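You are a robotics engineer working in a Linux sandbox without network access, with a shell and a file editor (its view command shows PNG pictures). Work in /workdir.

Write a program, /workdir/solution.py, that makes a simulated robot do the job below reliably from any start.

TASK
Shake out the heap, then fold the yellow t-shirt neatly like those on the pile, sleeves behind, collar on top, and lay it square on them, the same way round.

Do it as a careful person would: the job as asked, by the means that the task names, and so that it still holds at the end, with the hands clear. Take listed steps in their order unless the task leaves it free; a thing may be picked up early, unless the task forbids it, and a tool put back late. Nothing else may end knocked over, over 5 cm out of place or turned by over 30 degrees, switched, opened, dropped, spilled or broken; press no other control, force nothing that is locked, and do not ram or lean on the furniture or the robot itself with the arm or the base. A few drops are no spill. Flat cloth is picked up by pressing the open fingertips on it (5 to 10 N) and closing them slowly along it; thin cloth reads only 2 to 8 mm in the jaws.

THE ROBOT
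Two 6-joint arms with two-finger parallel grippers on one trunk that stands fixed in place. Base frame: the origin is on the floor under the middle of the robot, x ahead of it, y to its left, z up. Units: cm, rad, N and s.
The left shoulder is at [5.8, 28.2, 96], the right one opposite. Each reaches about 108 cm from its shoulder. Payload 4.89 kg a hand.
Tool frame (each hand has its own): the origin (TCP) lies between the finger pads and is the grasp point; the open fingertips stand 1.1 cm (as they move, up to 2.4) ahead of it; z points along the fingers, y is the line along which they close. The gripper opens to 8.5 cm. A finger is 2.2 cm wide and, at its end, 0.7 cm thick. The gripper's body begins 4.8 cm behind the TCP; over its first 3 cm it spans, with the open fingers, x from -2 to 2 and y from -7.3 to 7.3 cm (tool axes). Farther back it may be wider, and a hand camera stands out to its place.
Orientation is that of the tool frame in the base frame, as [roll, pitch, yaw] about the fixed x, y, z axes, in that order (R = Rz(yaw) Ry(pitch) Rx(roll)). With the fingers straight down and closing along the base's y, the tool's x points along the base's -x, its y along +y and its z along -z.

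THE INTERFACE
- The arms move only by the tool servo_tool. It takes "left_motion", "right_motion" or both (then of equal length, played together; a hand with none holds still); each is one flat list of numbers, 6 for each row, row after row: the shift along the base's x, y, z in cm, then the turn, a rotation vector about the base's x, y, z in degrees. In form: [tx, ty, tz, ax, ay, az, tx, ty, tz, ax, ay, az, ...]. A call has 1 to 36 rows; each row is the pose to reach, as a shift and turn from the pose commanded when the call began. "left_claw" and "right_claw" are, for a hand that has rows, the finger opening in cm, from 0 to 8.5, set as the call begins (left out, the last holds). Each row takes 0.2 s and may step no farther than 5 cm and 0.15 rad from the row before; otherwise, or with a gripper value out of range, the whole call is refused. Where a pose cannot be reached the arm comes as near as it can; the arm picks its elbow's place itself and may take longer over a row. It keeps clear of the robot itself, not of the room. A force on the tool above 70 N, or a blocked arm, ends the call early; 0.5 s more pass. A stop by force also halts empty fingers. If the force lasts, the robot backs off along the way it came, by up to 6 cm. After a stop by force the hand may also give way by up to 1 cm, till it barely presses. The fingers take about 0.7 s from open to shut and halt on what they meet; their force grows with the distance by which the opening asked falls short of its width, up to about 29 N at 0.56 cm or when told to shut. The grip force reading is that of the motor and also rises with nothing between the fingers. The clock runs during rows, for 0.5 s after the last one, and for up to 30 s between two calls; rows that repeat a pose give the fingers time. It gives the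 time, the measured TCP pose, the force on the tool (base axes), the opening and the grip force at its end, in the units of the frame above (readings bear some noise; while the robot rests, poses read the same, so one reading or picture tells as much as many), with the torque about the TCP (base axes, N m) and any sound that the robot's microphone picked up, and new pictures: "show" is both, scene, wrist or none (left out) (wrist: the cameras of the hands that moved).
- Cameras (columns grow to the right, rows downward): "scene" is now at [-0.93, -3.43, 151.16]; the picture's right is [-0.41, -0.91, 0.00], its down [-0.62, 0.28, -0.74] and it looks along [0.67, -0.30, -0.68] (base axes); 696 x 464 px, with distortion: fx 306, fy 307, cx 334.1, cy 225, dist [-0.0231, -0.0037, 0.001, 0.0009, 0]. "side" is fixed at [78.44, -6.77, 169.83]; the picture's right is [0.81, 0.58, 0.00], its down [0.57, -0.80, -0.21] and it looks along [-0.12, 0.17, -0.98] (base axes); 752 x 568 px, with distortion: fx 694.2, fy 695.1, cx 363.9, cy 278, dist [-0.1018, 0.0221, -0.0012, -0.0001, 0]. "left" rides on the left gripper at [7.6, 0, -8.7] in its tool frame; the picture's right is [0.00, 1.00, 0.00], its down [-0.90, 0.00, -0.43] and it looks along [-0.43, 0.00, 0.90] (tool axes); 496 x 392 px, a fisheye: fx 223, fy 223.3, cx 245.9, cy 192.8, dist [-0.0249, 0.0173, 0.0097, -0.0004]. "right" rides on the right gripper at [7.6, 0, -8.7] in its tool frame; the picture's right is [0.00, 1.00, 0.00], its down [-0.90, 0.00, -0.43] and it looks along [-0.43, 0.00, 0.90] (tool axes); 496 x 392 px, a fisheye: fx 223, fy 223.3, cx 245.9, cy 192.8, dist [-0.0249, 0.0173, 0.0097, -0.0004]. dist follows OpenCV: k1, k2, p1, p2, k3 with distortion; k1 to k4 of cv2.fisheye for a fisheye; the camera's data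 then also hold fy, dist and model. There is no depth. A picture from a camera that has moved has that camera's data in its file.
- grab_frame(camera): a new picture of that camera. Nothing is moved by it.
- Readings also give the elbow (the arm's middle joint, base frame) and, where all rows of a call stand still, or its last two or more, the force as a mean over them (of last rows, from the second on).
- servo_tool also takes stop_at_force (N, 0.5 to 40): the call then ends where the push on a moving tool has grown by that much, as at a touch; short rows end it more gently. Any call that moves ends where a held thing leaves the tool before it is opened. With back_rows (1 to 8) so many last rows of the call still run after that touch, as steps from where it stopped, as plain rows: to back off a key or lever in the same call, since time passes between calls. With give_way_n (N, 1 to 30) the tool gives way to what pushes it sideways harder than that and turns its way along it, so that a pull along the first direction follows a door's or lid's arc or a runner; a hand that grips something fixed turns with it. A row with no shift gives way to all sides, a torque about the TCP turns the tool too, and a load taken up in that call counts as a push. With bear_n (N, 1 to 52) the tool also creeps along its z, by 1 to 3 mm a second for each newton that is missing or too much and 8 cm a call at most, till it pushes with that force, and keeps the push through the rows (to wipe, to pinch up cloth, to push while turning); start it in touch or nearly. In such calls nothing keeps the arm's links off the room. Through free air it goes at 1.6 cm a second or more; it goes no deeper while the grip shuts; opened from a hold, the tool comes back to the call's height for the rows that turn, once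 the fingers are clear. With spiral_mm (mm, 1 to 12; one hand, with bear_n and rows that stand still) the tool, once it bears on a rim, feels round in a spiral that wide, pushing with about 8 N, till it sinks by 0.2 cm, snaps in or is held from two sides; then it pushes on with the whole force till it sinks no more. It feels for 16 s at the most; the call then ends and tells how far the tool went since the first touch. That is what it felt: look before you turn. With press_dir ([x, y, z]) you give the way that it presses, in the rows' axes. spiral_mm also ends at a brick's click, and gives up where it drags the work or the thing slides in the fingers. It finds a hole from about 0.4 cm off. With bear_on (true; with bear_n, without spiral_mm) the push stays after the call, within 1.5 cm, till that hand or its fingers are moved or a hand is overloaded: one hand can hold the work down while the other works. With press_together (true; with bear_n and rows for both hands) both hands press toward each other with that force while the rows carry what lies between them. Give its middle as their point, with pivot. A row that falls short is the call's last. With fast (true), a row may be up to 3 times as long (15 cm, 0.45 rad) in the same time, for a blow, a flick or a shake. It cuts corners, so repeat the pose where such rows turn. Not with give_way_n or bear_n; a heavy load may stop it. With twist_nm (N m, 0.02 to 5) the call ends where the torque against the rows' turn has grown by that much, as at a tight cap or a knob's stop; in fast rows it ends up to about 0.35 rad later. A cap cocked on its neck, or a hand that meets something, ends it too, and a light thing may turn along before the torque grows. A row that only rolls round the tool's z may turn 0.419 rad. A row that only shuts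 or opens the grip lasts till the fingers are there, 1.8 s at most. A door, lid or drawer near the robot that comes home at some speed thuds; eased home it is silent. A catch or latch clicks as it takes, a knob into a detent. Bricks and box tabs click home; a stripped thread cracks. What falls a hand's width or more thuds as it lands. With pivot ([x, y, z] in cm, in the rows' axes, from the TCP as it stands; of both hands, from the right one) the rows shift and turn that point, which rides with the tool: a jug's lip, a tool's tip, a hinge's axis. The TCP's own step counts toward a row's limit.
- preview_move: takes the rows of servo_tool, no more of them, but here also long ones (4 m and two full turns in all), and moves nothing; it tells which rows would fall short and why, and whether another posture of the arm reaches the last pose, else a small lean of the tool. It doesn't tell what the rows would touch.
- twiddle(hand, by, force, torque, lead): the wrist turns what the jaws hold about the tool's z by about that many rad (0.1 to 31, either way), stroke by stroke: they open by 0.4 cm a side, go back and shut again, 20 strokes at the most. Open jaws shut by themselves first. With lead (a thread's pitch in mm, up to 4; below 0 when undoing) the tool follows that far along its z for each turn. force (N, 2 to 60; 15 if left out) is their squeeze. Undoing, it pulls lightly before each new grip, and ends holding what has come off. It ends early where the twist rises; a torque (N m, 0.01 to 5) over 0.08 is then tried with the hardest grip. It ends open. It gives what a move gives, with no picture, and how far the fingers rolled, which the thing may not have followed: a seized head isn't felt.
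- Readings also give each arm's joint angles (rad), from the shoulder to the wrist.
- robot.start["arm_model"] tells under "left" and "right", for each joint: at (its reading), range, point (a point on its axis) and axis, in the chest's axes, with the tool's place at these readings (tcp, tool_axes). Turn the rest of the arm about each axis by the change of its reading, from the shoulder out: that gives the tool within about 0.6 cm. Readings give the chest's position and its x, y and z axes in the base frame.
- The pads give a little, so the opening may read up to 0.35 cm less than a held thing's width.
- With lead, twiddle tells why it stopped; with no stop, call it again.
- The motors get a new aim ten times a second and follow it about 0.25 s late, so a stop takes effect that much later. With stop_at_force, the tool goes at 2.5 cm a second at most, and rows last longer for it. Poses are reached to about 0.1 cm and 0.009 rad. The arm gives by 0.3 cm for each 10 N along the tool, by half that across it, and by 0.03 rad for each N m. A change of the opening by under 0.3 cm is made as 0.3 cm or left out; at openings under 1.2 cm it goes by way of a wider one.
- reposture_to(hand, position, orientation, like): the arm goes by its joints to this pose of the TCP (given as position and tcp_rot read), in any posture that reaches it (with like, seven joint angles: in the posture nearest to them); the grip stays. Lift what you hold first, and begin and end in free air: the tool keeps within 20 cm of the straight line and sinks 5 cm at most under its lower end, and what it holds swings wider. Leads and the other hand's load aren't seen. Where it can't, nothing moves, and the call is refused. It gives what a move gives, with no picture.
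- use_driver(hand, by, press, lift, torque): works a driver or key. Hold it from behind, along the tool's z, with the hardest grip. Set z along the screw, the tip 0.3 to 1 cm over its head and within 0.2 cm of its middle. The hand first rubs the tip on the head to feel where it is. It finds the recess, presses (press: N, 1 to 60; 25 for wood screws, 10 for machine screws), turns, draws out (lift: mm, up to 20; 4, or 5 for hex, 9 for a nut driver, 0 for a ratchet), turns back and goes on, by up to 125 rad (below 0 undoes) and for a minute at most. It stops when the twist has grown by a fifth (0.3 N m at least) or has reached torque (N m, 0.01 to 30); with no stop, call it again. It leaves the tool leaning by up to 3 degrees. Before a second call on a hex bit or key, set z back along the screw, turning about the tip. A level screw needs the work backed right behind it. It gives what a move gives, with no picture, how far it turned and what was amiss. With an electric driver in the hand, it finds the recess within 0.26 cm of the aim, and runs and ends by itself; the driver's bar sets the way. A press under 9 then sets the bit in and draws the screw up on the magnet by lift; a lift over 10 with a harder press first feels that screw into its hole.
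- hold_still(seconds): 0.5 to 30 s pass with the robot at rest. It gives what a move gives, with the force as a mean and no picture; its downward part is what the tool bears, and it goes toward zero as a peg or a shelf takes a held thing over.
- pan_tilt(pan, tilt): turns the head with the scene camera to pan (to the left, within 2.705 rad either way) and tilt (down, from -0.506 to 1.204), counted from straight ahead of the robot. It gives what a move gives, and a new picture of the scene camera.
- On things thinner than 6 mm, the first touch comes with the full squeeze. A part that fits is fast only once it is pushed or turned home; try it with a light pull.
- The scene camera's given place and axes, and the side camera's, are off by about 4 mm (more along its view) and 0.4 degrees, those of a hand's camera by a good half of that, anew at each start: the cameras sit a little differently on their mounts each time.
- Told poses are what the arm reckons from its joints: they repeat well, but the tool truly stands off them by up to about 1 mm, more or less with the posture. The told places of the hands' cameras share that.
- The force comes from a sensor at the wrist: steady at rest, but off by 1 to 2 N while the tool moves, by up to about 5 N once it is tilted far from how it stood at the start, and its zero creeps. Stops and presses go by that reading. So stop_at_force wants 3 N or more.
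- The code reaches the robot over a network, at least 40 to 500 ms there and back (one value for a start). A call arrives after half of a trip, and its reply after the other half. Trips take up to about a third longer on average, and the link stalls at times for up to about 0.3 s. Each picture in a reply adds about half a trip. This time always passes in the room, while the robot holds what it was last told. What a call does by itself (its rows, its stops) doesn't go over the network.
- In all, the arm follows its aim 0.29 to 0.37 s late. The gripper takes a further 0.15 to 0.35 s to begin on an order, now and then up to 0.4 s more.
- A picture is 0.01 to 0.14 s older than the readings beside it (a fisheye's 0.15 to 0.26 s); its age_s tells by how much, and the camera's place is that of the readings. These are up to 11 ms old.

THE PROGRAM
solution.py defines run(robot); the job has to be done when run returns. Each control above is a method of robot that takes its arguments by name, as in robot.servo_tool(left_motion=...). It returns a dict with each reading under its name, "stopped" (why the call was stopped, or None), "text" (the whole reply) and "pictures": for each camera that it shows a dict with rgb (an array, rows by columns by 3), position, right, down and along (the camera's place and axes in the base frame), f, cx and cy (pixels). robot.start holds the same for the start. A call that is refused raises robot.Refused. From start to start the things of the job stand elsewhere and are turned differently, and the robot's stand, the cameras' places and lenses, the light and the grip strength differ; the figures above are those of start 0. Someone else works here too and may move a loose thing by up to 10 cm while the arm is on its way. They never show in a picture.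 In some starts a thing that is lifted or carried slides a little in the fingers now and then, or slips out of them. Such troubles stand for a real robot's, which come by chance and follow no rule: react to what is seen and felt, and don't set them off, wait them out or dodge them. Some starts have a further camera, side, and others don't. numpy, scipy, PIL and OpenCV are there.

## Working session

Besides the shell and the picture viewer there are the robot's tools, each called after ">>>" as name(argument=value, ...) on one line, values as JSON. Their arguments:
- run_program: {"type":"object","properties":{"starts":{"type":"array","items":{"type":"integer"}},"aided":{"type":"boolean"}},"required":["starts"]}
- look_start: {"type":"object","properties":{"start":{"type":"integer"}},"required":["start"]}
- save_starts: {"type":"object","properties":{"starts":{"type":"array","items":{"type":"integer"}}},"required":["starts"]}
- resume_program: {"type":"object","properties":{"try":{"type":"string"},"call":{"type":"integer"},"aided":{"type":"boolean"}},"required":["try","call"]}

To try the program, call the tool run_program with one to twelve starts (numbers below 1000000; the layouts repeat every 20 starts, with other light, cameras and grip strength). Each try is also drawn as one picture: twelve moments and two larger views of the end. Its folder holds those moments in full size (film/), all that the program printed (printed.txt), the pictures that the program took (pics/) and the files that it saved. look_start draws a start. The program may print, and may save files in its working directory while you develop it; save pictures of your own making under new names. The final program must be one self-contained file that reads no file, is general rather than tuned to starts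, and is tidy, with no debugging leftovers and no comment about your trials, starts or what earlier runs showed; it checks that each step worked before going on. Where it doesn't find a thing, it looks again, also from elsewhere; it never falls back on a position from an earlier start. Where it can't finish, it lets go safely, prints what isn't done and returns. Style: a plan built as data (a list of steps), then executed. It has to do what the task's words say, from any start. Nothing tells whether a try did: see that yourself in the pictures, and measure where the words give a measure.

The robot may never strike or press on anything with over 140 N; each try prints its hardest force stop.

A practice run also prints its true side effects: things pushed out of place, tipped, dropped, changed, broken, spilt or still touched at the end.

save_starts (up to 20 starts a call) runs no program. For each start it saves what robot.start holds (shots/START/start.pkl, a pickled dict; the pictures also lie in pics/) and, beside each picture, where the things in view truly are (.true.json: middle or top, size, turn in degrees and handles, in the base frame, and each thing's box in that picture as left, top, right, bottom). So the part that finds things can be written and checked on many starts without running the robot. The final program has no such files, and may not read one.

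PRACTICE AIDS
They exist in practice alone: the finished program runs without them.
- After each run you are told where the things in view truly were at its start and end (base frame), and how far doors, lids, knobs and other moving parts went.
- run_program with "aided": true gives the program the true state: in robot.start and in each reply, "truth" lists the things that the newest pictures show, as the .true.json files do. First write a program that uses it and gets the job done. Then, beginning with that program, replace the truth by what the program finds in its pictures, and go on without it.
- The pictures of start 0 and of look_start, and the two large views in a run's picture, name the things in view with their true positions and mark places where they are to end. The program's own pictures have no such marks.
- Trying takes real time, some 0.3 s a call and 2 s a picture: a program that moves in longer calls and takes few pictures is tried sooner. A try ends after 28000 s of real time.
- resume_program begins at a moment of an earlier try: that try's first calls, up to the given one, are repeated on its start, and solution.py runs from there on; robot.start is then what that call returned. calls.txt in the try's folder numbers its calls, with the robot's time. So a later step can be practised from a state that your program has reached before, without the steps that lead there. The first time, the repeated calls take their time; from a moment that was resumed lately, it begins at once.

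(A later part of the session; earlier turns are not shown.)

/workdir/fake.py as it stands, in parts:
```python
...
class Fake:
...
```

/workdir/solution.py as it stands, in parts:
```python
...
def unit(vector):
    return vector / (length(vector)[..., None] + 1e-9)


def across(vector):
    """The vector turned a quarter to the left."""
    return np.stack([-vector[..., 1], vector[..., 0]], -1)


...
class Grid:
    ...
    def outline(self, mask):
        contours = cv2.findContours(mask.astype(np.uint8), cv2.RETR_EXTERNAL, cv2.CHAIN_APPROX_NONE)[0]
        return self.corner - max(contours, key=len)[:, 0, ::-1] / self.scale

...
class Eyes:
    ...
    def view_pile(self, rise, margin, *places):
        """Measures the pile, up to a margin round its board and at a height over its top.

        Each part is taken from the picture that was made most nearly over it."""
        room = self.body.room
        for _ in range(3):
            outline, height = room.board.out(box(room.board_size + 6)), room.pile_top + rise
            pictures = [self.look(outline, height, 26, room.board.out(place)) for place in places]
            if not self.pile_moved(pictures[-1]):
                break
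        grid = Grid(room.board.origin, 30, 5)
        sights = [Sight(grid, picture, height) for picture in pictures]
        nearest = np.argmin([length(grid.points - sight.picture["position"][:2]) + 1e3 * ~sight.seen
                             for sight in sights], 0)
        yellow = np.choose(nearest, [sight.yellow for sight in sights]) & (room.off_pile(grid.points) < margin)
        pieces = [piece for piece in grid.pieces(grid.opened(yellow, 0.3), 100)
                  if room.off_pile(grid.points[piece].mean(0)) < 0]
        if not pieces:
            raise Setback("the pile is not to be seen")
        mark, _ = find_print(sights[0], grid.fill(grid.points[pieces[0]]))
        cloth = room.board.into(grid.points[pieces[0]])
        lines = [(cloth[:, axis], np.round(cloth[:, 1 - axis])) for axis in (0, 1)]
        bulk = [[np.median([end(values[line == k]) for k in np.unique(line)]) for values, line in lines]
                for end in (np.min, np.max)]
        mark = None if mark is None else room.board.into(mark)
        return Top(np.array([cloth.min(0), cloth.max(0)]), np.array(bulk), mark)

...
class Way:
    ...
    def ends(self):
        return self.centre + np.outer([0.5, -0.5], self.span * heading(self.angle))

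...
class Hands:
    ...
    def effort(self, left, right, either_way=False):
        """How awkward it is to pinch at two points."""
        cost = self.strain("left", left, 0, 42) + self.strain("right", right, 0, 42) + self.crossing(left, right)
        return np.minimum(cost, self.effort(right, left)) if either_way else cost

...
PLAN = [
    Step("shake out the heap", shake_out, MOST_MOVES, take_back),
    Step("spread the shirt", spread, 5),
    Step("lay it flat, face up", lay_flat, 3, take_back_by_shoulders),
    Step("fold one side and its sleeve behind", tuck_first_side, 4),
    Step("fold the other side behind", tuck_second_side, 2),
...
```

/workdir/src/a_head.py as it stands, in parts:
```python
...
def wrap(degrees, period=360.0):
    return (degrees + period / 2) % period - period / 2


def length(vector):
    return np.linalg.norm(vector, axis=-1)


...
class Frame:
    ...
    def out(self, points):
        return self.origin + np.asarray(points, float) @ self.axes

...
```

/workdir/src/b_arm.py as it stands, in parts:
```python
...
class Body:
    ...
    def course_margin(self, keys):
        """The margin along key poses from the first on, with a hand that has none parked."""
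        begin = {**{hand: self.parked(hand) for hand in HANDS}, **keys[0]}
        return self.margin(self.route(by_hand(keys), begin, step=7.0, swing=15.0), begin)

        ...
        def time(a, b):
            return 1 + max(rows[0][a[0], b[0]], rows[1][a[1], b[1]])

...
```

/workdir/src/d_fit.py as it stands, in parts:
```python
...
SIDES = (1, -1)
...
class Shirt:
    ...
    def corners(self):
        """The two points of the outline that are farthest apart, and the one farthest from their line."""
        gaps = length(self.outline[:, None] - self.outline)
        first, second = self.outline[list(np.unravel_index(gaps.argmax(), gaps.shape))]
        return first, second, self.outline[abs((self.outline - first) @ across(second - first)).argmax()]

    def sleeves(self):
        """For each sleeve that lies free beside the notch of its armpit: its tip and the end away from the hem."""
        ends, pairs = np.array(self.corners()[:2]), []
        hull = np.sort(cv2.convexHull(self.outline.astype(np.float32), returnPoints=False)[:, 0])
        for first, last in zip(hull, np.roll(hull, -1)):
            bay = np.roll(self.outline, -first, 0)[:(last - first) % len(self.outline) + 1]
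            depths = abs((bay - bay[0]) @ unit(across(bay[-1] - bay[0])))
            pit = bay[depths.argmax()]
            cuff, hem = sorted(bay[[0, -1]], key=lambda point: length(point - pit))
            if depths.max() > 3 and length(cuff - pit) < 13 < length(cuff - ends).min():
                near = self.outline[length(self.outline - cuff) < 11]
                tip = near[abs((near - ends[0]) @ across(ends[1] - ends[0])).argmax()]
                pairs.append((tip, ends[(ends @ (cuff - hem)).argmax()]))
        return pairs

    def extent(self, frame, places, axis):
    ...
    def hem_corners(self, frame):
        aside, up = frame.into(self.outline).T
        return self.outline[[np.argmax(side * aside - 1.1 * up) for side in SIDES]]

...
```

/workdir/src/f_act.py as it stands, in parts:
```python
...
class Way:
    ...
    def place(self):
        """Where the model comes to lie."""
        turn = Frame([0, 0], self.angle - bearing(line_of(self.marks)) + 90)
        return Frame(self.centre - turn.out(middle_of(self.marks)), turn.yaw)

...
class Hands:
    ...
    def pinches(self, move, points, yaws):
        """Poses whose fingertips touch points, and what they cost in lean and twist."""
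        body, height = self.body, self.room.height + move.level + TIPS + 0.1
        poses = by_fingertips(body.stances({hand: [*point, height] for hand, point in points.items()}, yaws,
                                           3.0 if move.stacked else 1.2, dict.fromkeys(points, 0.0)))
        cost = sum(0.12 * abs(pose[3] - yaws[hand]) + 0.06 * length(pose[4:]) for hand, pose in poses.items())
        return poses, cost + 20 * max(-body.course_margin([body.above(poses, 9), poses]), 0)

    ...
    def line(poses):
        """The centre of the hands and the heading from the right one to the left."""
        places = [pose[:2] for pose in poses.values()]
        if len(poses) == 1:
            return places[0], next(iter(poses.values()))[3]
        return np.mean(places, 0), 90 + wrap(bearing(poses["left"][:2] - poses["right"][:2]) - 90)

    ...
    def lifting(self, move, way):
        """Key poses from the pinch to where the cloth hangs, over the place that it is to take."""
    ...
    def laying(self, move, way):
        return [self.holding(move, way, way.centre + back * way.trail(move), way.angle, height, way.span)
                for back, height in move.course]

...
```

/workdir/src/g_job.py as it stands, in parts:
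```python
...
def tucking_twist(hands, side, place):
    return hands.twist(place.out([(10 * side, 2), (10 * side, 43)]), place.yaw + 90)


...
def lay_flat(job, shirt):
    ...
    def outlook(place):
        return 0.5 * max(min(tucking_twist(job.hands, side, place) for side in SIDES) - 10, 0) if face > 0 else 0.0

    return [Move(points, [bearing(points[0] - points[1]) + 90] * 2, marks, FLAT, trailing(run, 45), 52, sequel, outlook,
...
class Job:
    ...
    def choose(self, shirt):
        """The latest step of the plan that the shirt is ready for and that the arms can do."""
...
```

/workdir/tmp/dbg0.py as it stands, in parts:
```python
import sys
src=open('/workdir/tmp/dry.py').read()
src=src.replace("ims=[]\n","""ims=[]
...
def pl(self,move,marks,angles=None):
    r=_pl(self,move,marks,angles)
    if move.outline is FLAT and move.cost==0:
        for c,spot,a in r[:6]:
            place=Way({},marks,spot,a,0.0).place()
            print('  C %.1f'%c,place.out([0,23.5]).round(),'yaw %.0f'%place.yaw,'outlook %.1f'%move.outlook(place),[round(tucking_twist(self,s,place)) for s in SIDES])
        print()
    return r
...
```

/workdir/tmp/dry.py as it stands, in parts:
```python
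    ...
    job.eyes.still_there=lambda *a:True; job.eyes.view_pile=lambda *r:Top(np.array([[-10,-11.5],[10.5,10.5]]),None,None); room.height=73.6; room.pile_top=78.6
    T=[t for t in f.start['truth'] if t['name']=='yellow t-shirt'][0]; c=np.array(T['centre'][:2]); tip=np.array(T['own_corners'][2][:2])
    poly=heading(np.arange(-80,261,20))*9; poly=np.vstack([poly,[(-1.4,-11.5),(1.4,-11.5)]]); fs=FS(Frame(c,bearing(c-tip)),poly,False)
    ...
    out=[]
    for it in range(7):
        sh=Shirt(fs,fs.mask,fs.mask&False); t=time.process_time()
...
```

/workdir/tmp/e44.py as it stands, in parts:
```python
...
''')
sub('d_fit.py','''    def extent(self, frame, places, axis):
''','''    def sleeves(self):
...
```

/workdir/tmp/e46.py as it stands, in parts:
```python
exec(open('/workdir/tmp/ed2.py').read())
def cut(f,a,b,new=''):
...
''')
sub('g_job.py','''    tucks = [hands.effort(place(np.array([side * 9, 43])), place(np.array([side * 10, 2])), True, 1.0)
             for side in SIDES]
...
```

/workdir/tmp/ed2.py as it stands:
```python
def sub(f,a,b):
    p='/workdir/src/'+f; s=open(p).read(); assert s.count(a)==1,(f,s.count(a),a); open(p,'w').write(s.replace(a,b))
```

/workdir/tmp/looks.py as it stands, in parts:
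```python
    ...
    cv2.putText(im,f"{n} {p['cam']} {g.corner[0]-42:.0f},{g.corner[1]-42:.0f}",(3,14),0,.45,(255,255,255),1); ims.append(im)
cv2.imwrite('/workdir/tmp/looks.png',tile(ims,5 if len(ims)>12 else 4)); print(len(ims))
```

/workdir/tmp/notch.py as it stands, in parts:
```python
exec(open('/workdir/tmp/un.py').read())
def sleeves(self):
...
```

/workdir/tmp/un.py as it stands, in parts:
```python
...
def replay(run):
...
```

```bash
cd /workdir && cat > tmp/e47.py <<'EOF'
exec(open('/workdir/tmp/ed2.py').read())
sub('g_job.py','''        return 0.5 * max(min(tucking_twist(job.hands, side, place) for side in SIDES) - 10, 0) if face > 0 else 0.0
''','''        return min(tucking_twist(job.hands, side, place) for side in SIDES) if face > 0 else 0.0
''')
EOF
python3 tmp/e47.py; (python3 tmp/dry.py '[0,1,6]' > tmp/d0.txt & python3 tmp/dry.py '[13,10]' > tmp/d1.txt; wait); cat tmp/d0.txt tmp/d1.txt | sed -E 's/ \| at (\[[^]]*\]) (sw[^ ]* r[^ ]* c[0-9]*).* tw/ \1 \2 tw/; s/A [^|]*\| //'
cat > tmp/rp.py <<'EOF'
# what would be chosen at recorded looks; args: run, then n:held (held = hem|none)
exec(open('/workdir/tmp/un.py').read()); import time
job,P,get,shirt=replay(sys.argv[1])
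for a in sys.argv[2:]:
    n,held,*t=a.split(':'); s=shirt(int(n)); job.tried=[0,int(t[0]) if t else 0,0,0,0,0]
    job.let_go=s.hem_corners(s.skirt) if held=='hem' and s.skirt else np.array(s.corners()[:2])
    t=time.process_time()
    try: k,m,w=job.choose(s)
    except Setback as e: print(n,'FAIL',e); continue
    H=job.hands; keys=[w.pinches,*H.lifting(m,w),*H.laying(m,w)]
    print(n,'ABCDEF'[k],'skirt',s.skirt is not None,'print',s.print is not None,'pts',m.points.round().tolist(),'marks',np.round(m.marks).tolist(),'%.0f>%.0f'%(H.line(w.pinches)[1],w.angle),'pinch lean',[round(length(p[4:])) for p in w.pinches.values()],'to',w.place().out([0,23.5]).round(),'yaw %.0f'%wrap(w.place().yaw),'m%.1f'%job.body.course_margin(keys),'%.0fs'%(time.process_time()-t))
EOF
(python3 tmp/rp.py 020_start1005 58:none:2 74:hem 90:hem 138:hem 196:hem 253:hem > tmp/d0.txt & (python3 tmp/rp.py 020_start1014 54:none:2 71:none:3 228:none:2 242:hem 256:none:1 287:none:1; python3 tmp/rp.py 020_start1053 39:none:1 57:none:2 163:none:1 208:none:2) > tmp/d1.txt; wait); cat tmp/d0.txt tmp/d1.txt
```

```text
0 188 B 90>68 [0/0 0/0] L24/0 m1.2 0.3s | Ch 67>8 [0/0 0/0] L78/36 m0.6 7.4s | D 97>90 [0/0 0/0] L36/0 m1.0 21.0s | E 90>90 [0/0 0/0] L0/0 m2.6 0.1s | F -2>91 [0/10 0/20] L30/20 m0.1 1.0s [78.  8.] sw0.0 r0.0 c0 tw [0, 0]
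1 188 B 100>75 [0/0 0/0] L24/0 m1.0 0.4s | Ch 75>22 [0/0 0/0] L60/24 m1.1 6.7s | D 112>90 [0/0 0/0] L36/0 m1.1 18.9s | E 90>90 [0/0 0/0] L0/0 m2.6 0.2s | F -2>93 [0/10 0/20] L30/20 m0.1 1.1s [78.  6.] sw0.0 r0.0 c0 tw [0, 0]
6 190 B 90>75 [0/0 0/0] L24/0 m1.2 0.3s | Ch 75>38 [0/0 0/0] L36/30 m0.4 8.5s | D 127>90 [0/0 0/0] L42/0 m1.2 20.5s | E 90>90 [0/0 0/0] L0/0 m1.1 0.1s | F -2>85 [0/5 0/20] L45/25 m0.1 1.4s [81.  9.] sw0.0 r0.0 c14 tw [0, 0]
13 188 B 69>75 [0/0 0/0] L36/30 m0.3 0.4s | Ch 75>52 [0/10 0/0] L42/18 m0.0 13.5s | D 145>82 [7/5 30/25] L48/0 m0.1 23.4s | E 82>83 [0/0 0/20] L20/12 m2.3 0.1s | F -8>76 [0/0 22/45] L45/45 m0.2 1.3s [70. 40.] sw0.0 r12.0 c24 tw [0, 15]
10 186 B 79>90 [0/0 0/0] L30/24 m0.4 0.3s | Ch 90>0 [0/0 0/0] L78/30 m-0.4 3.6s | D 90>90 [0/0 0/0] L42/0 m0.9 11.3s | E 90>90 [0/0 0/10] L10/6 m1.7 0.1s | F -2>90 [0/10 0/20] L45/20 m0.1 1.0s [78. 18.] sw0.0 r0.0 c0 tw [0, 0]
58 C skirt True print False pts [[66.0, -8.0], [67.0, 20.0]] marks [[16.0, 2.0], [-16.0, 2.0]] 87>0 pinch lean [0, 0] to [80. 14.] yaw -90 m0.3 4s
74 C skirt True print False pts [[68.0, -0.0], [94.0, 2.0]] marks [[-14.0, 42.0], [14.0, 42.0]] 5>68 pinch lean [20, 20] to [58. 51.] yaw 158 m0.2 1s
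90 C skirt True print True pts [[94.0, 28.0], [67.0, 25.0]] marks [[14.0, 42.0], [-14.0, 42.0]] 5>-8 pinch lean [0, 0] to [79. 12.] yaw 82 m0.4 4s
138 C skirt True print True pts [[97.0, 25.0], [70.0, 26.0]] marks [[14.0, 42.0], [-14.0, 42.0]] -2>-8 pinch lean [10, 10] to [79. 12.] yaw 82 m0.4 4s
196 C skirt True print False pts [[68.0, -2.0], [95.0, -2.0]] marks [[-14.0, 42.0], [14.0, 42.0]] 1>68 pinch lean [25, 25] to [58. 51.] yaw 158 m0.4 2s
253 C skirt True print False pts [[95.0, 25.0], [68.0, 29.0]] marks [[-14.0, 42.0], [14.0, 42.0]] -9>60 pinch lean [20, 20] to [72. 45.] yaw -30 m0.1 1s
54 B skirt False print False pts [[47.0, 67.0], [74.0, 31.0]] marks [[-22, 34], [22, 34]] 127>90 pinch lean [0, 40] to [62. 58.] yaw 0 m0.4 1s
71 C skirt True print True pts [[45.0, 43.0], [45.0, 73.0]] marks [[16.0, 2.0], [-16.0, 2.0]] 89>0 pinch lean [10, 0] to [80. 14.] yaw -90 m0.2 3s
228 C skirt True print False pts [[75.0, 40.0], [46.0, 44.0]] marks [[16.0, 2.0], [-16.0, 2.0]] -7>0 pinch lean [0, 25] to [82. 13.] yaw 90 m0.4 5s
242 C skirt True print True pts [[69.0, 18.0], [96.0, 13.0]] marks [[14.0, 42.0], [-14.0, 42.0]] -9>0 pinch lean [10, 5] to [82.  6.] yaw -90 m-0.8 9s
256 B skirt False print True pts [[75.0, 39.0], [44.0, 41.0]] marks [[-22, 34], [22, 34]] -4>90 pinch lean [0, 5] to [62. 58.] yaw 0 m0.4 1s
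287 B skirt False print False pts [[90.0, 70.0], [49.0, 46.0]] marks [[-22, 34], [22, 34]] 32>90 pinch lean [0, 45] to [62. 58.] yaw 0 m-0.3 4s
39 B skirt True print False pts [[90.0, 34.0], [86.0, 21.0]] marks [[-22, 34], [22, 34]] 72>82 pinch lean [0, 40] to [81. 45.] yaw -8 m0.8 1s
57 B skirt True print False pts [[66.0, 39.0], [86.0, 22.0]] marks [[-22, 34], [22, 34]] 137>82 pinch lean [0, 45] to [81. 45.] yaw -8 m-0.9 2s
163 B skirt True print False pts [[62.0, 34.0], [78.0, 22.0]] marks [[-22, 34], [22, 34]] 141>82 pinch lean [0, 20] to [81. 45.] yaw -8 m0.3 1s
208 B skirt False print False pts [[70.0, 48.0], [86.0, 21.0]] marks [[-22, 34], [22, 34]] 119>82 pinch lean [0, 40] to [81. 45.] yaw -8 m0.9 1s
```

```bash
cd /workdir && cat > tmp/e48.py <<'EOF'
exec(open('/workdir/tmp/ed2.py').read())
sub('d_fit.py','''            if depths.max() > 3 and length(cuff - pit) < 13 < length(cuff - ends).min():
                near = self.outline[length(self.outline - cuff) < 11]
                tip = near[abs((near - ends[0]) @ across(ends[1] - ends[0])).argmax()]
                pairs.append((tip, ends[(ends @ (cuff - hem)).argmax()]))
''','''            near = self.outline[length(self.outline - cuff) < 11]
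            asides = abs((near - ends[0]) @ unit(across(ends[1] - ends[0])))
            if depths.max() > 3 and length(cuff - pit) < 13 < length(cuff - ends).min() and asides.max() > 11:
                pairs.append((near[asides.argmax()], ends[(ends @ (cuff - hem)).argmax()]))
''')
EOF
python3 tmp/e48.py; python3 tmp/rp.py 020_start1053 39:none:1 57:none:2 163:none:1 208:none:2 | cut -c1-150
cat > tmp/exp21.py <<'EOF'


# ---- practice only
MOST_MOVES, FRESH_START = 9, 99
_run, _lay, _spread = run, lay_flat, spread
PILES = %s


def run(robot):
    board = [t for t in robot.start["truth"] if "board" in t["name"]]
    k = int(length(np.array(PILES) - board[0]["centre"][:2]).argmin()) if board else -1
    flips = [{3: 1, 11: 1, 19: 1, 0: 1, 12: 2, 6: 2}.get(k, 0)]
    print("layout", k, "flips", flips)

    def lay(job, shirt):
        if flips[0] and shirt.skirt is not None:
            flips[0] -= 1
            keep, job.let_go = job.let_go, np.zeros((2, 2))
            moves = _lay(job, shirt)
            job.let_go = keep
            hem = lambda place: job.hands.effort(place(np.array([-13, 42])), place(np.array([13, 42])), True)
            return [replace(m, marks=m.marks * [-1, 1], closings=[m.closings[0] - 90] * 2, outlook=None, sequel=hem) for m in moves]
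        moves = _lay(job, shirt)
        if moves:
            print("  marks", moves[0].marks.round().tolist(), "print", shirt.print is not None)
        return moves

    def spr(job, shirt):
        moves = _spread(job, shirt)
        if k in (1, 16) and job.tried[1] == 0:
            moves = [replace(m, points=m.points[::-1], closings=m.closings[::-1]) for m in moves]
        return moves

    PLAN[2].moves, PLAN[1].moves = lay, spr
    _run(robot)
EOF
python3 - <<'EOF'
import sys; sys.argv=['x']
exec(open('/workdir/devx.py').read()); sys.path.insert(0,'/workdir'); from fake import Fake
piles=[]
for k in range(20):
    T=Fake(k).start['truth']; b=[t for t in T if 'board' in t['name']]; piles.append([round(v,1) for v in b[0]['centre'][:2]])
print(piles)
import glob
open('/workdir/solution.py','w').write(''.join(open(f).read() for f in sorted(glob.glob('/workdir/src/*.py')))+open('/workdir/tmp/exp21.py').read()%piles)
EOF
python3 -m py_compile solution.py; cat > tmp/smk.py <<'EOF'
import sys,os; os.chdir('/workdir/tmp')
src=open('/workdir/tmp/dry.py').read()
src=src.replace("    T=[t for","    exec(open('/workdir/tmp/exp21.py').read().replace('%s',str([[1e3,1e3]]*int(sys.argv[1][1:-1])+[[45,10]])).replace('_run(robot)','pass'),globals()); run(f)\n    T=[t for").replace("range(7)","range(3)")
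exec(src)
EOF
(python3 tmp/smk.py '[3]' & python3 tmp/smk.py '[1]'; wait)
```

```text
39 B skirt True print False pts [[72.0, 52.0], [86.0, 21.0]] marks [[-22, 34], [22, 34]] 112>82 pinch lean [0, 40] to [81. 45.] yaw -8 m0.9 1s
57 B skirt True print False pts [[66.0, 39.0], [86.0, 22.0]] marks [[-22, 34], [22, 34]] 137>82 pinch lean [0, 45] to [81. 45.] yaw -8 m-0.9 2s
163 B skirt True print False pts [[62.0, 34.0], [78.0, 22.0]] marks [[-22, 34], [22, 34]] 141>82 pinch lean [0, 20] to [81. 45.] yaw -8 m0.3 1s
208 B skirt False print False pts [[70.0, 48.0], [86.0, 21.0]] marks [[-22, 34], [22, 34]] 119>82 pinch lean [0, 40] to [81. 45.] yaw -8 m0.9 0s
[[49.0, 13.5], [48.8, 10.8], [40.9, 12.5], [47.4, 12.4], [41.7, -0.4], [43.4, 18.5], [52.0, 5.3], [46.3, -0.4], [44.6, 20.8], [45.6, 20.6], [49.4, 23.9], [46.8, 1.9], [51.3, -2.6], [43.1, 60.7], [46.8, 19.9], [42.1, 23.6], [49.2, 25.0], [39.9, 11.8], [46.9, 35.9], [41.8, 8.1]]
layout 3 flips [1]
3 95 A 7>10 [0/0] L24/0 m1.1 0.6s | B 90>75 [0/0 0/0] L24/0 m0.7 0.4s | Ch 75>75 [0/0 0/0] L42/36 m0.8 0.5s
layout 1 flips [0]
  marks [[16.0, 2.0], [-16.0, 2.0]] print False
1 103 A 17>20 [0/0] L24/0 m1.4 0.6s | B 100>-8 [0/0 0/0] L42/18 m0.1 1.3s | Ch -7>0 [0/0 0/0] L78/54 m0.2 10.9s
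```

```bash
cd /workdir && cat > tmp/e49.py <<'EOF'
exec(open('/workdir/tmp/ed2.py').read())
sub('d_fit.py','''            near = self.outline[length(self.outline - cuff) < 11]
''','''            near = self.outline[(length(self.outline - cuff) < 11) & ((self.outline - pit) @ (cuff - hem) >= 0)]
''')
EOF
python3 tmp/e49.py; python3 tmp/rp.py 020_start1053 39:none:1 57:none:2 163:none:1 208:none:2 | cut -c1-150;  python3 tmp/rp.py 020_start1014 35:none:1 54:none:2 287:none:1 | cut -c1-150
python3 - <<'EOF'
import glob,re
old=open('/workdir/solution.py').read(); tail=old[old.index('\n\n# ---- practice only'):]
open('/workdir/solution.py','w').write(''.join(open(f).read() for f in sorted(glob.glob('/workdir/src/*.py')))+tail)
EOF
python3 -m py_compile solution.py; tail -42 solution.py | head -12 | cut -c1-100; rm -rf src_021; cp -r src src_021
```

```text
39 B skirt True print False pts [[71.0, 41.0], [86.0, 21.0]] marks [[-22, 34], [22, 34]] 125>82 pinch lean [0, 40] to [81. 45.] yaw -8 m0.8 1s
57 B skirt True print False pts [[66.0, 39.0], [86.0, 22.0]] marks [[-22, 34], [22, 34]] 137>82 pinch lean [0, 45] to [81. 45.] yaw -8 m-0.9 2s
163 B skirt True print False pts [[62.0, 34.0], [78.0, 22.0]] marks [[-22, 34], [22, 34]] 141>82 pinch lean [0, 20] to [81. 45.] yaw -8 m0.3 1s
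208 B skirt False print False pts [[70.0, 48.0], [86.0, 21.0]] marks [[-22, 34], [22, 34]] 119>82 pinch lean [0, 40] to [81. 45.] yaw -8 m0.9 0s
35 B skirt False print False pts [[63.0, 49.0], [70.0, 21.0]] marks [[-22, 34], [22, 34]] 105>90 pinch lean [0, 0] to [62. 58.] yaw 0 m0.9 1s
54 B skirt False print False pts [[47.0, 67.0], [74.0, 31.0]] marks [[-22, 34], [22, 34]] 127>90 pinch lean [0, 40] to [62. 58.] yaw 0 m0.4 1s
287 B skirt False print False pts [[90.0, 70.0], [49.0, 46.0]] marks [[-22, 34], [22, 34]] 32>90 pinch lean [0, 45] to [62. 58.] yaw 0 m-0.3 3s
    try:
        if job.work():
            print("Done: the shirt lies folded on the pile")
            return
    except Setback as setback:
        print("Setback:", setback)
    print("Not done:", "; ".join(step.name for step in PLAN[job.reached:]))


# ---- practice only
MOST_MOVES, FRESH_START = 9, 99
_run, _lay, _spread = run, lay_flat, spread
```

>>> run_program(starts=[2003,2011,2019,2000,2012,2006,2001,2016,2013,2033,2014,2010], aided=true)

```text
start 2003: the program ran to its end; ended at 370 s after 110 calls; force stops 0; side effects: none; picture: runs/021_start2003/film.png
truly, at the start (base frame, cm): yellow t-shirt middle [78.9, -8.8, 77.5], its own corners (two of the hem, then the upper outer ends) [[79.7, -0.9, 74.2], [81.2, -8.7, 74.2], [68.8, -10.1, 74.1], [86.4, -3.2, 74.3]], the middle of its top edge [73.3, -17.9, 74.2], 18% lying open; folded yellow t-shirt middle [47.0, 12.0, 77.9], turned -76.0 degrees; folded yellow t-shirt middle [48.0, 13.2, 75.8], turned -78.0 degrees; shirt board middle [47.4, 12.4, 74.4], turned -77.0 degrees
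truly, at the end (base frame, cm): yellow t-shirt middle [76.9, 6.8, 74.8], its own corners (two of the hem, then the upper outer ends) [[76.7, 32.3, 74.2], [67.1, 28.7, 74.2], [81.2, -2.6, 74.9], [76.7, -4.2, 74.5]], the middle of its top edge [80.4, -15.4, 74.2], 52% lying open; folded yellow t-shirt middle [48.0, 13.2, 75.8], turned -78.0 degrees; folded yellow t-shirt middle [47.0, 12.0, 77.9], turned -76.0 degrees; shirt board middle [47.4, 12.4, 74.4], turned -77.0 degrees
layout 3 flips [1]
10 s: shake out the heap
46 s: spread the shirt
83 s: spread the shirt
129 s: spread the shirt
170 s: lay it flat, face up
  marks [[-14.0, 42.0], [14.0, 42.0]] print False
213 s: lay it flat, face up
  marks [[16.0, 2.0], [-16.0, 2.0]] print True
252 s: lay it flat, face up
298 s: fold one side and its sleeve behind
351 s: fold the other side behind
Not done: fold the other side behind; fold it in half onto the pile

start 2011: the program ran to its end; ended at 342 s after 102 calls; force stops 0; side effects: none; picture: runs/021_start2011/film.png
truly, at the start (base frame, cm): yellow t-shirt middle [81.6, -7.7, 77.5], its own corners (two of the hem, then the upper outer ends) [[80.4, 0.2, 74.2], [83.9, -6.9, 74.2], [72.3, -11.5, 74.1], [87.4, -0.2, 74.3]], the middle of its top edge [78.6, -17.9, 74.2], 18% lying open; folded yellow t-shirt middle [46.3, 1.7, 77.9], turned -88.0 degrees; folded yellow t-shirt middle [47.2, 2.2, 75.8], turned -90.0 degrees; shirt board middle [46.8, 1.9, 74.4], turned -89.0 degrees
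truly, at the end (base frame, cm): yellow t-shirt middle [45.6, 2.0, 80.4], its own corners (two of the hem, then the upper outer ends) [[57.4, 8.4, 79.0], [57.1, -0.3, 80.6], [48.4, -0.6, 80.5], [53.2, 2.0, 80.0]], the middle of its top edge [57.4, 0.8, 80.8], 27% lying open; folded yellow t-shirt middle [45.4, 1.5, 77.9], turned -91.0 degrees; folded yellow t-shirt middle [47.1, 2.2, 75.8], turned -91.0 degrees; shirt board middle [46.8, 1.9, 74.4], turned -89.0 degrees
layout 11 flips [1]
10 s: shake out the heap
46 s: spread the shirt
84 s: lay it flat, face up
  marks [[-14.0, 42.0], [14.0, 42.0]] print False
130 s: lay it flat, face up
  marks [[16.0, 2.0], [-16.0, 2.0]] print True
170 s: lay it flat, face up
216 s: fold one side and its sleeve behind
264 s: fold the other side behind
291 s: fold it in half onto the pile
Setback: the shirt does not lie neatly on the pile
Not done: fold it in half onto the pile

start 2019: the program ran to its end; ended at 352 s after 104 calls; force stops 0; side effects: none; picture: runs/021_start2019/film.png
truly, at the start (base frame, cm): yellow t-shirt middle [73.0, -7.3, 77.5], its own corners (two of the hem, then the upper outer ends) [[71.4, 0.5, 74.2], [75.3, -6.4, 74.2], [63.9, -11.6, 74.1], [78.4, 0.4, 74.3]], the middle of its top edge [70.5, -17.7, 74.2], 18% lying open; folded yellow t-shirt middle [41.2, 8.0, 77.9], turned -104.0 degrees; folded yellow t-shirt middle [42.2, 7.8, 75.8], turned -106.0 degrees; shirt board middle [41.8, 8.1, 74.4], turned -105.0 degrees
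truly, at the end (base frame, cm): yellow t-shirt middle [82.7, 8.2, 74.7], its own corners (two of the hem, then the upper outer ends) [[86.3, 31.6, 74.9], [74.7, 32.2, 74.2], [87.1, -0.8, 75.0], [84.5, -2.8, 74.1]], the middle of its top edge [86.4, -13.9, 74.2], 54% lying open; folded yellow t-shirt middle [42.2, 7.8, 75.8], turned -106.0 degrees; folded yellow t-shirt middle [41.2, 8.0, 77.9], turned -104.0 degrees; shirt board middle [41.8, 8.1, 74.4], turned -105.0 degrees
layout 19 flips [1]
10 s: shake out the heap
52 s: spread the shirt
87 s: lay it flat, face up
  marks [[-14.0, 42.0], [14.0, 42.0]] print False
132 s: lay it flat, face up
  marks [[16.0, 2.0], [-16.0, 2.0]] print True
175 s: lay it flat, face up
221 s: fold one side and its sleeve behind
268 s: fold the other side behind
292 s: fold one side and its sleeve behind
333 s: fold the other side behind
Not done: fold the other side behind; fold it in half onto the pile

start 2000: the program ran to its end; ended at 409 s after 108 calls; force stops 0; side effects: none; picture: runs/021_start2000/film.png
truly, at the start (base frame, cm): yellow t-shirt middle [81.3, -6.7, 77.5], its own corners (two of the hem, then the upper outer ends) [[81.1, 1.3, 74.2], [83.7, -6.2, 74.2], [71.6, -9.3, 74.1], [87.9, 0.0, 74.3]], the middle of its top edge [77.1, -16.4, 74.2], 18% lying open; folded yellow t-shirt middle [48.5, 13.2, 77.9], turned -88.0 degrees; folded yellow t-shirt middle [49.4, 13.7, 75.8], turned -90.0 degrees; shirt board middle [49.0, 13.5, 74.4], turned -89.0 degrees
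truly, at the end (base frame, cm): yellow t-shirt middle [77.4, 7.6, 74.7], its own corners (two of the hem, then the upper outer ends) [[81.4, 33.2, 74.2], [74.2, 32.2, 74.3], [81.4, -4.8, 74.3], [76.7, -3.7, 74.5]], the middle of its top edge [78.2, -14.3, 74.2], 53% lying open; folded yellow t-shirt middle [49.4, 13.7, 75.8], turned -90.0 degrees; folded yellow t-shirt middle [48.5, 13.2, 77.9], turned -88.0 degrees; shirt board middle [49.0, 13.5, 74.4], turned -89.0 degrees
layout 0 flips [1]
11 s: shake out the heap
53 s: spread the shirt
95 s: spread the shirt
141 s: spread the shirt
184 s: lay it flat, face up
  marks [[-14.0, 42.0], [14.0, 42.0]] print False
234 s: lay it flat, face up
  marks [[16.0, 2.0], [-16.0, 2.0]] print True
277 s: lay it flat, face up
328 s: fold one side and its sleeve behind
388 s: fold the other side behind
Not done: fold the other side behind; fold it in half onto the pile

start 2012: the program ran to its end; ended at 382 s after 108 calls; force stops 0; side effects: none; picture: runs/021_start2012/film.png
truly, at the start (base frame, cm): yellow t-shirt middle [82.8, -17.1, 77.5], its own corners (two of the hem, then the upper outer ends) [[84.6, -9.3, 74.2], [85.2, -17.2, 74.2], [72.7, -17.2, 74.1], [90.9, -12.3, 74.3]], the middle of its top edge [76.2, -25.5, 74.2], 18% lying open; folded yellow t-shirt middle [50.8, -2.9, 77.9], turned -87.0 degrees; folded yellow t-shirt middle [51.8, -2.2, 75.8], turned -89.0 degrees; shirt board middle [51.3, -2.6, 74.4], turned -88.0 degrees
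truly, at the end (base frame, cm): yellow t-shirt middle [78.5, 6.9, 74.7], its own corners (two of the hem, then the upper outer ends) [[79.3, 32.4, 74.2], [71.5, 30.9, 74.2], [82.7, -2.7, 74.8], [79.2, -4.8, 74.6]], the middle of its top edge [80.4, -14.7, 74.2], 53% lying open; folded yellow t-shirt middle [50.8, -2.9, 77.9], turned -87.0 degrees; folded yellow t-shirt middle [51.8, -2.2, 75.8], turned -89.0 degrees; shirt board middle [51.3, -2.6, 74.4], turned -88.0 degrees
layout 12 flips [2]
11 s: shake out the heap
52 s: spread the shirt
91 s: spread the shirt
134 s: spread the shirt
175 s: lay it flat, face up
219 s: lay it flat, face up
  marks [[14.0, 42.0], [-14.0, 42.0]] print True
265 s: lay it flat, face up
311 s: fold one side and its sleeve behind
361 s: fold the other side behind
Not done: fold the other side behind; fold it in half onto the pile

start 2006: the program ran to its end; ended at 381 s after 117 calls; force stops 0; side effects: none; picture: runs/021_start2006/film.png
truly, at the start (base frame, cm): yellow t-shirt middle [82.2, -8.9, 77.5], its own corners (two of the hem, then the upper outer ends) [[82.2, -0.9, 74.2], [84.6, -8.5, 74.2], [72.4, -11.2, 74.1], [89.1, -2.5, 74.3]], the middle of its top edge [77.6, -18.5, 74.2], 18% lying open; folded yellow t-shirt middle [51.4, 5.1, 77.9], turned -94.0 degrees; folded yellow t-shirt middle [52.3, 5.1, 75.8], turned -96.0 degrees; shirt board middle [52.0, 5.3, 74.4], turned -95.0 degrees
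truly, at the end (base frame, cm): yellow t-shirt middle [61.4, 48.4, 75.2], its own corners (two of the hem, then the upper outer ends) [[65.0, 76.4, 75.2], [72.2, 64.8, 74.6], [67.1, 33.3, 74.2], [59.4, 55.8, 74.5]], the middle of its top edge [59.6, 33.3, 74.2], 43% lying open; folded yellow t-shirt middle [51.4, 5.1, 77.9], turned -94.0 degrees; folded yellow t-shirt middle [52.3, 5.1, 75.8], turned -96.0 degrees; shirt board middle [52.0, 5.3, 74.4], turned -95.0 degrees
layout 6 flips [2]
10 s: shake out the heap
47 s: spread the shirt
85 s: lay it flat, face up
124 s: lay it flat, face up
  marks [[14.0, 42.0], [-14.0, 42.0]] print True
166 s: lay it flat, face up
Setback: a move fell short
218 s: spread the shirt
256 s: spread the shirt
  marks [[16.0, 2.0], [-16.0, 2.0]] print False
296 s: lay it flat, face up
  marks [[-14.0, 42.0], [14.0, 42.0]] print False
340 s: lay it flat, face up
Setback: the cloth is not in the fingers
Not done: lay it flat, face up; fold one side and its sleeve behind; fold the other side behind; fold it in half onto the pile

start 2001: the program ran to its end; ended at 403 s after 114 calls; force stops 0; side effects: none; picture: runs/021_start2001/film.png
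truly, at the start (base frame, cm): yellow t-shirt middle [77.6, -9.0, 77.5], its own corners (two of the hem, then the upper outer ends) [[77.1, -1.1, 74.2], [79.9, -8.4, 74.2], [68.0, -12.1, 74.1], [84.0, -2.1, 74.3]], the middle of its top edge [73.7, -19.0, 74.2], 18% lying open; folded yellow t-shirt middle [48.2, 10.5, 77.9], turned -86.0 degrees; folded yellow t-shirt middle [49.4, 11.2, 75.8], turned -89.0 degrees; shirt board middle [48.8, 10.8, 74.4], turned -87.0 degrees
truly, at the end (base frame, cm): yellow t-shirt middle [71.4, 51.0, 74.6], its own corners (two of the hem, then the upper outer ends) [[43.8, 43.0, 74.2], [56.4, 74.1, 74.8], [87.0, 68.0, 75.2], [69.7, 24.0, 75.7]], the middle of its top edge [76.4, 51.7, 74.6], 74% lying open; folded yellow t-shirt middle [48.2, 10.5, 77.9], turned -86.0 degrees; folded yellow t-shirt middle [49.4, 11.2, 75.8], turned -89.0 degrees; shirt board middle [48.8, 10.8, 74.4], turned -87.0 degrees
layout 1 flips [0]
10 s: shake out the heap
50 s: spread the shirt
96 s: spread the shirt
  marks [[16.0, 2.0], [-16.0, 2.0]] print False
142 s: lay it flat, face up
  marks [[-14.0, 42.0], [14.0, 42.0]] print False
197 s: lay it flat, face up
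242 s: spread the shirt
Setback: the cloth is not in the fingers
288 s: spread the shirt
327 s: spread the shirt
367 s: spread the shirt
Not done: spread the shirt; lay it flat, face up; fold one side and its sleeve behind; fold the other side behind; fold it in half onto the pile

start 2016: the program ran to its end; ended at 421 s after 121 calls; force stops 0; side effects: none; picture: runs/021_start2016/film.png
truly, at the start (base frame, cm): yellow t-shirt middle [79.7, 6.8, 77.5], its own corners (two of the hem, then the upper outer ends) [[77.0, 14.3, 74.2], [81.8, 8.0, 74.2], [71.3, 1.2, 74.1], [84.0, 15.2, 74.3]], the middle of its top edge [78.7, -3.9, 74.2], 18% lying open; folded yellow t-shirt middle [48.7, 24.7, 77.9], turned -87.0 degrees; folded yellow t-shirt middle [49.6, 25.3, 75.8], turned -90.0 degrees; shirt board middle [49.2, 25.0, 74.4], turned -88.0 degrees
truly, at the end (base frame, cm): yellow t-shirt middle [96.4, 19.4, 75.5], its own corners (two of the hem, then the upper outer ends) [[97.4, 28.8, 74.2], [86.7, 25.5, 74.2], [91.1, 30.6, 74.9], [101.0, -5.4, 76.0]], the middle of its top edge [92.2, 15.4, 76.2], 29% lying open
layout 16 flips [0]
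11 s: shake out the heap
47 s: spread the shirt
  marks [[16.0, 2.0], [-16.0, 2.0]] print False
91 s: lay it flat, face up
  marks [[-14.0, 42.0], [14.0, 42.0]] print False
140 s: lay it flat, face up
  marks [[16.0, 2.0], [-16.0, 2.0]] print True
189 s: lay it flat, face up
Setback: the cloth is not in the fingers
246 s: spread the shirt
291 s: spread the shirt
  marks [[16.0, 2.0], [-16.0, 2.0]] print False
333 s: lay it flat, face up
Setback: the cloth is not in the fingers
388 s: spread the shirt
Not done: spread the shirt; lay it flat, face up; fold one side and its sleeve behind; fold the other side behind; fold it in half onto the pile

start 2013: the program ran to its end; ended at 400 s after 113 calls; force stops 0; side effects: none; picture: runs/021_start2013/film.png
truly, at the start (base frame, cm): yellow t-shirt middle [72.0, 47.0, 77.5], its own corners (two of the hem, then the upper outer ends) [[74.9, 54.4, 74.2], [74.4, 46.5, 74.2], [62.0, 48.4, 74.1], [80.7, 50.5, 74.3]], the middle of its top edge [64.2, 39.7, 74.2], 18% lying open; folded yellow t-shirt middle [42.5, 60.5, 77.9], turned -103.0 degrees; folded yellow t-shirt middle [43.5, 60.3, 75.8], turned -106.0 degrees; shirt board middle [43.1, 60.7, 74.4], turned -104.0 degrees
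truly, at the end (base frame, cm): yellow t-shirt middle [83.3, 49.3, 74.9], its own corners (two of the hem, then the upper outer ends) [[67.2, 42.4, 75.4], [83.6, 19.8, 74.7], [64.9, 45.3, 74.9], [93.0, 72.7, 74.5]], the middle of its top edge [81.4, 67.5, 74.3], 55% lying open
layout 13 flips [0]
14 s: shake out the heap
45 s: spread the shirt
84 s: spread the shirt
131 s: spread the shirt
  marks [[16.0, 2.0], [-16.0, 2.0]] print True
173 s: lay it flat, face up
231 s: fold one side and its sleeve behind
  marks [[16.0, 2.0], [-16.0, 2.0]] print True
294 s: spread the shirt
  marks [[16.0, 2.0], [-16.0, 2.0]] print True
334 s: shake out the heap
368 s: spread the shirt
Not done: spread the shirt; lay it flat, face up; fold one side and its sleeve behind; fold the other side behind; fold it in half onto the pile

start 2033: the program ran to its end; ended at 409 s after 113 calls; force stops 0; side effects: none; picture: runs/021_start2033/film.png
truly, at the start (base frame, cm): yellow t-shirt middle [72.0, 47.0, 77.5], its own corners (two of the hem, then the upper outer ends) [[74.9, 54.4, 74.2], [74.4, 46.5, 74.2], [62.0, 48.4, 74.1], [80.7, 50.5, 74.3]], the middle of its top edge [64.2, 39.7, 74.2], 18% lying open; folded yellow t-shirt middle [42.5, 60.5, 77.9], turned -103.0 degrees; folded yellow t-shirt middle [43.5, 60.3, 75.8], turned -106.0 degrees; shirt board middle [43.1, 60.7, 74.4], turned -104.0 degrees
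truly, at the end (base frame, cm): yellow t-shirt middle [83.7, 36.1, 74.9], its own corners (two of the hem, then the upper outer ends) [[59.6, 47.1, 74.2], [67.6, 21.1, 74.3], [81.2, 22.9, 75.1], [95.3, 45.3, 74.1]], the middle of its top edge [90.5, 43.8, 76.8], 62% lying open
layout 13 flips [0]
14 s: shake out the heap
44 s: spread the shirt
86 s: spread the shirt
133 s: spread the shirt
  marks [[16.0, 2.0], [-16.0, 2.0]] print True
172 s: lay it flat, face up
  marks [[14.0, 42.0], [-14.0, 42.0]] print True
230 s: lay it flat, face up
279 s: spread the shirt
  marks [[16.0, 2.0], [-16.0, 2.0]] print False
320 s: lay it flat, face up
  marks [[-14.0, 42.0], [14.0, 42.0]] print False
371 s: lay it flat, face up
Not done: lay it flat, face up; fold one side and its sleeve behind; fold the other side behind; fold it in half onto the pile

start 2014: the program ran to its end; ended at 345 s after 103 calls; force stops 0; side effects: none; picture: runs/021_start2014/film.png
truly, at the start (base frame, cm): yellow t-shirt middle [77.4, 4.4, 77.5], its own corners (two of the hem, then the upper outer ends) [[75.4, 12.1, 74.2], [79.6, 5.4, 74.2], [68.6, -0.5, 74.1], [82.4, 12.4, 74.3]], the middle of its top edge [75.5, -6.1, 74.2], 18% lying open; folded yellow t-shirt middle [46.2, 19.7, 77.9], turned -92.0 degrees; folded yellow t-shirt middle [47.1, 19.8, 75.8], turned -95.0 degrees; shirt board middle [46.8, 19.9, 74.4], turned -93.0 degrees
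truly, at the end (base frame, cm): yellow t-shirt middle [45.3, 19.2, 80.3], its own corners (two of the hem, then the upper outer ends) [[58.6, 23.7, 80.1], [55.8, 14.1, 80.3], [48.2, 19.6, 79.8], [48.9, 16.7, 80.0]], the middle of its top edge [57.2, 17.9, 80.5], 28% lying open; folded yellow t-shirt middle [46.2, 19.7, 77.9], turned -92.0 degrees; folded yellow t-shirt middle [47.1, 19.8, 75.8], turned -95.0 degrees; shirt board middle [46.8, 19.9, 74.4], turned -93.0 degrees
layout 14 flips [0]
11 s: shake out the heap
42 s: spread the shirt
78 s: spread the shirt
126 s: spread the shirt
  marks [[16.0, 2.0], [-16.0, 2.0]] print False
171 s: lay it flat, face up
219 s: fold one side and its sleeve behind
267 s: fold the other side behind
295 s: fold it in half onto the pile
Done: the shirt lies folded on the pile

start 2010: the program ran to its end; ended at 250 s after 79 calls; force stops 0; side effects: none; picture: runs/021_start2010/film.png
truly, at the start (base frame, cm): yellow t-shirt middle [80.1, 15.3, 77.5], its own corners (two of the hem, then the upper outer ends) [[81.5, 23.1, 74.2], [82.5, 15.3, 74.2], [70.0, 14.6, 74.1], [88.0, 20.5, 74.3]], the middle of its top edge [74.0, 6.6, 74.2], 18% lying open; folded yellow t-shirt middle [48.8, 23.6, 77.9], turned -89.0 degrees; folded yellow t-shirt middle [49.7, 24.0, 75.8], turned -91.0 degrees; shirt board middle [49.4, 23.9, 74.4], turned -90.0 degrees
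truly, at the end (base frame, cm): yellow t-shirt middle [47.3, 24.5, 80.2], its own corners (two of the hem, then the upper outer ends) [[59.1, 29.5, 79.9], [58.6, 19.6, 79.9], [52.0, 25.0, 79.6], [51.2, 22.3, 80.1]], the middle of its top edge [59.3, 25.0, 79.7], 28% lying open; folded yellow t-shirt middle [48.8, 23.6, 77.9], turned -89.0 degrees; folded yellow t-shirt middle [49.7, 24.0, 75.8], turned -91.0 degrees; shirt board middle [49.4, 23.9, 74.4], turned -90.0 degrees
layout 10 flips [0]
10 s: shake out the heap
40 s: spread the shirt
  marks [[16.0, 2.0], [-16.0, 2.0]] print False
84 s: lay it flat, face up
131 s: fold one side and its sleeve behind
180 s: fold the other side behind
205 s: fold it in half onto the pile
Done: the shirt lies folded on the pile
```

```bash
cd /workdir; cat > tmp/lk.sh <<'EOF'
cd /workdir; for a in "$@"; do IFS=: read r lo hi <<< "$a"; python3 tmp/looks.py $r ${lo:-4} ${hi:-999} only >/dev/null; cp tmp/looks.png tmp/lk_$r.png; done
python3 - "$@" <<'PY'
import sys,cv2,numpy as np
T=[]
for a in sys.argv[1:]:
    r=a.split(':')[0]; im=cv2.imread(f'/workdir/tmp/lk_{r}.png')
    for i in range(0,im.shape[0],294):
        for j in range(0,im.shape[1],294):
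            t=im[i:i+294,j:j+294]
            if t.any(): t=cv2.resize(t,(240,240),interpolation=cv2.INTER_AREA); cv2.putText(t,r[-4:],(195,234),0,.45,(0,255,255),1); T.append(t)
T+=[T[0]*0]*(-len(T)%6); cv2.imwrite('/workdir/tmp/looks.png',np.vstack([np.hstack(T[i:i+6]) for i in range(0,len(T),6)]))
PY
EOF
bash tmp/lk.sh 021_start2006:45 021_start2001:30 021_start2016:30
```

```text
(no output)
```

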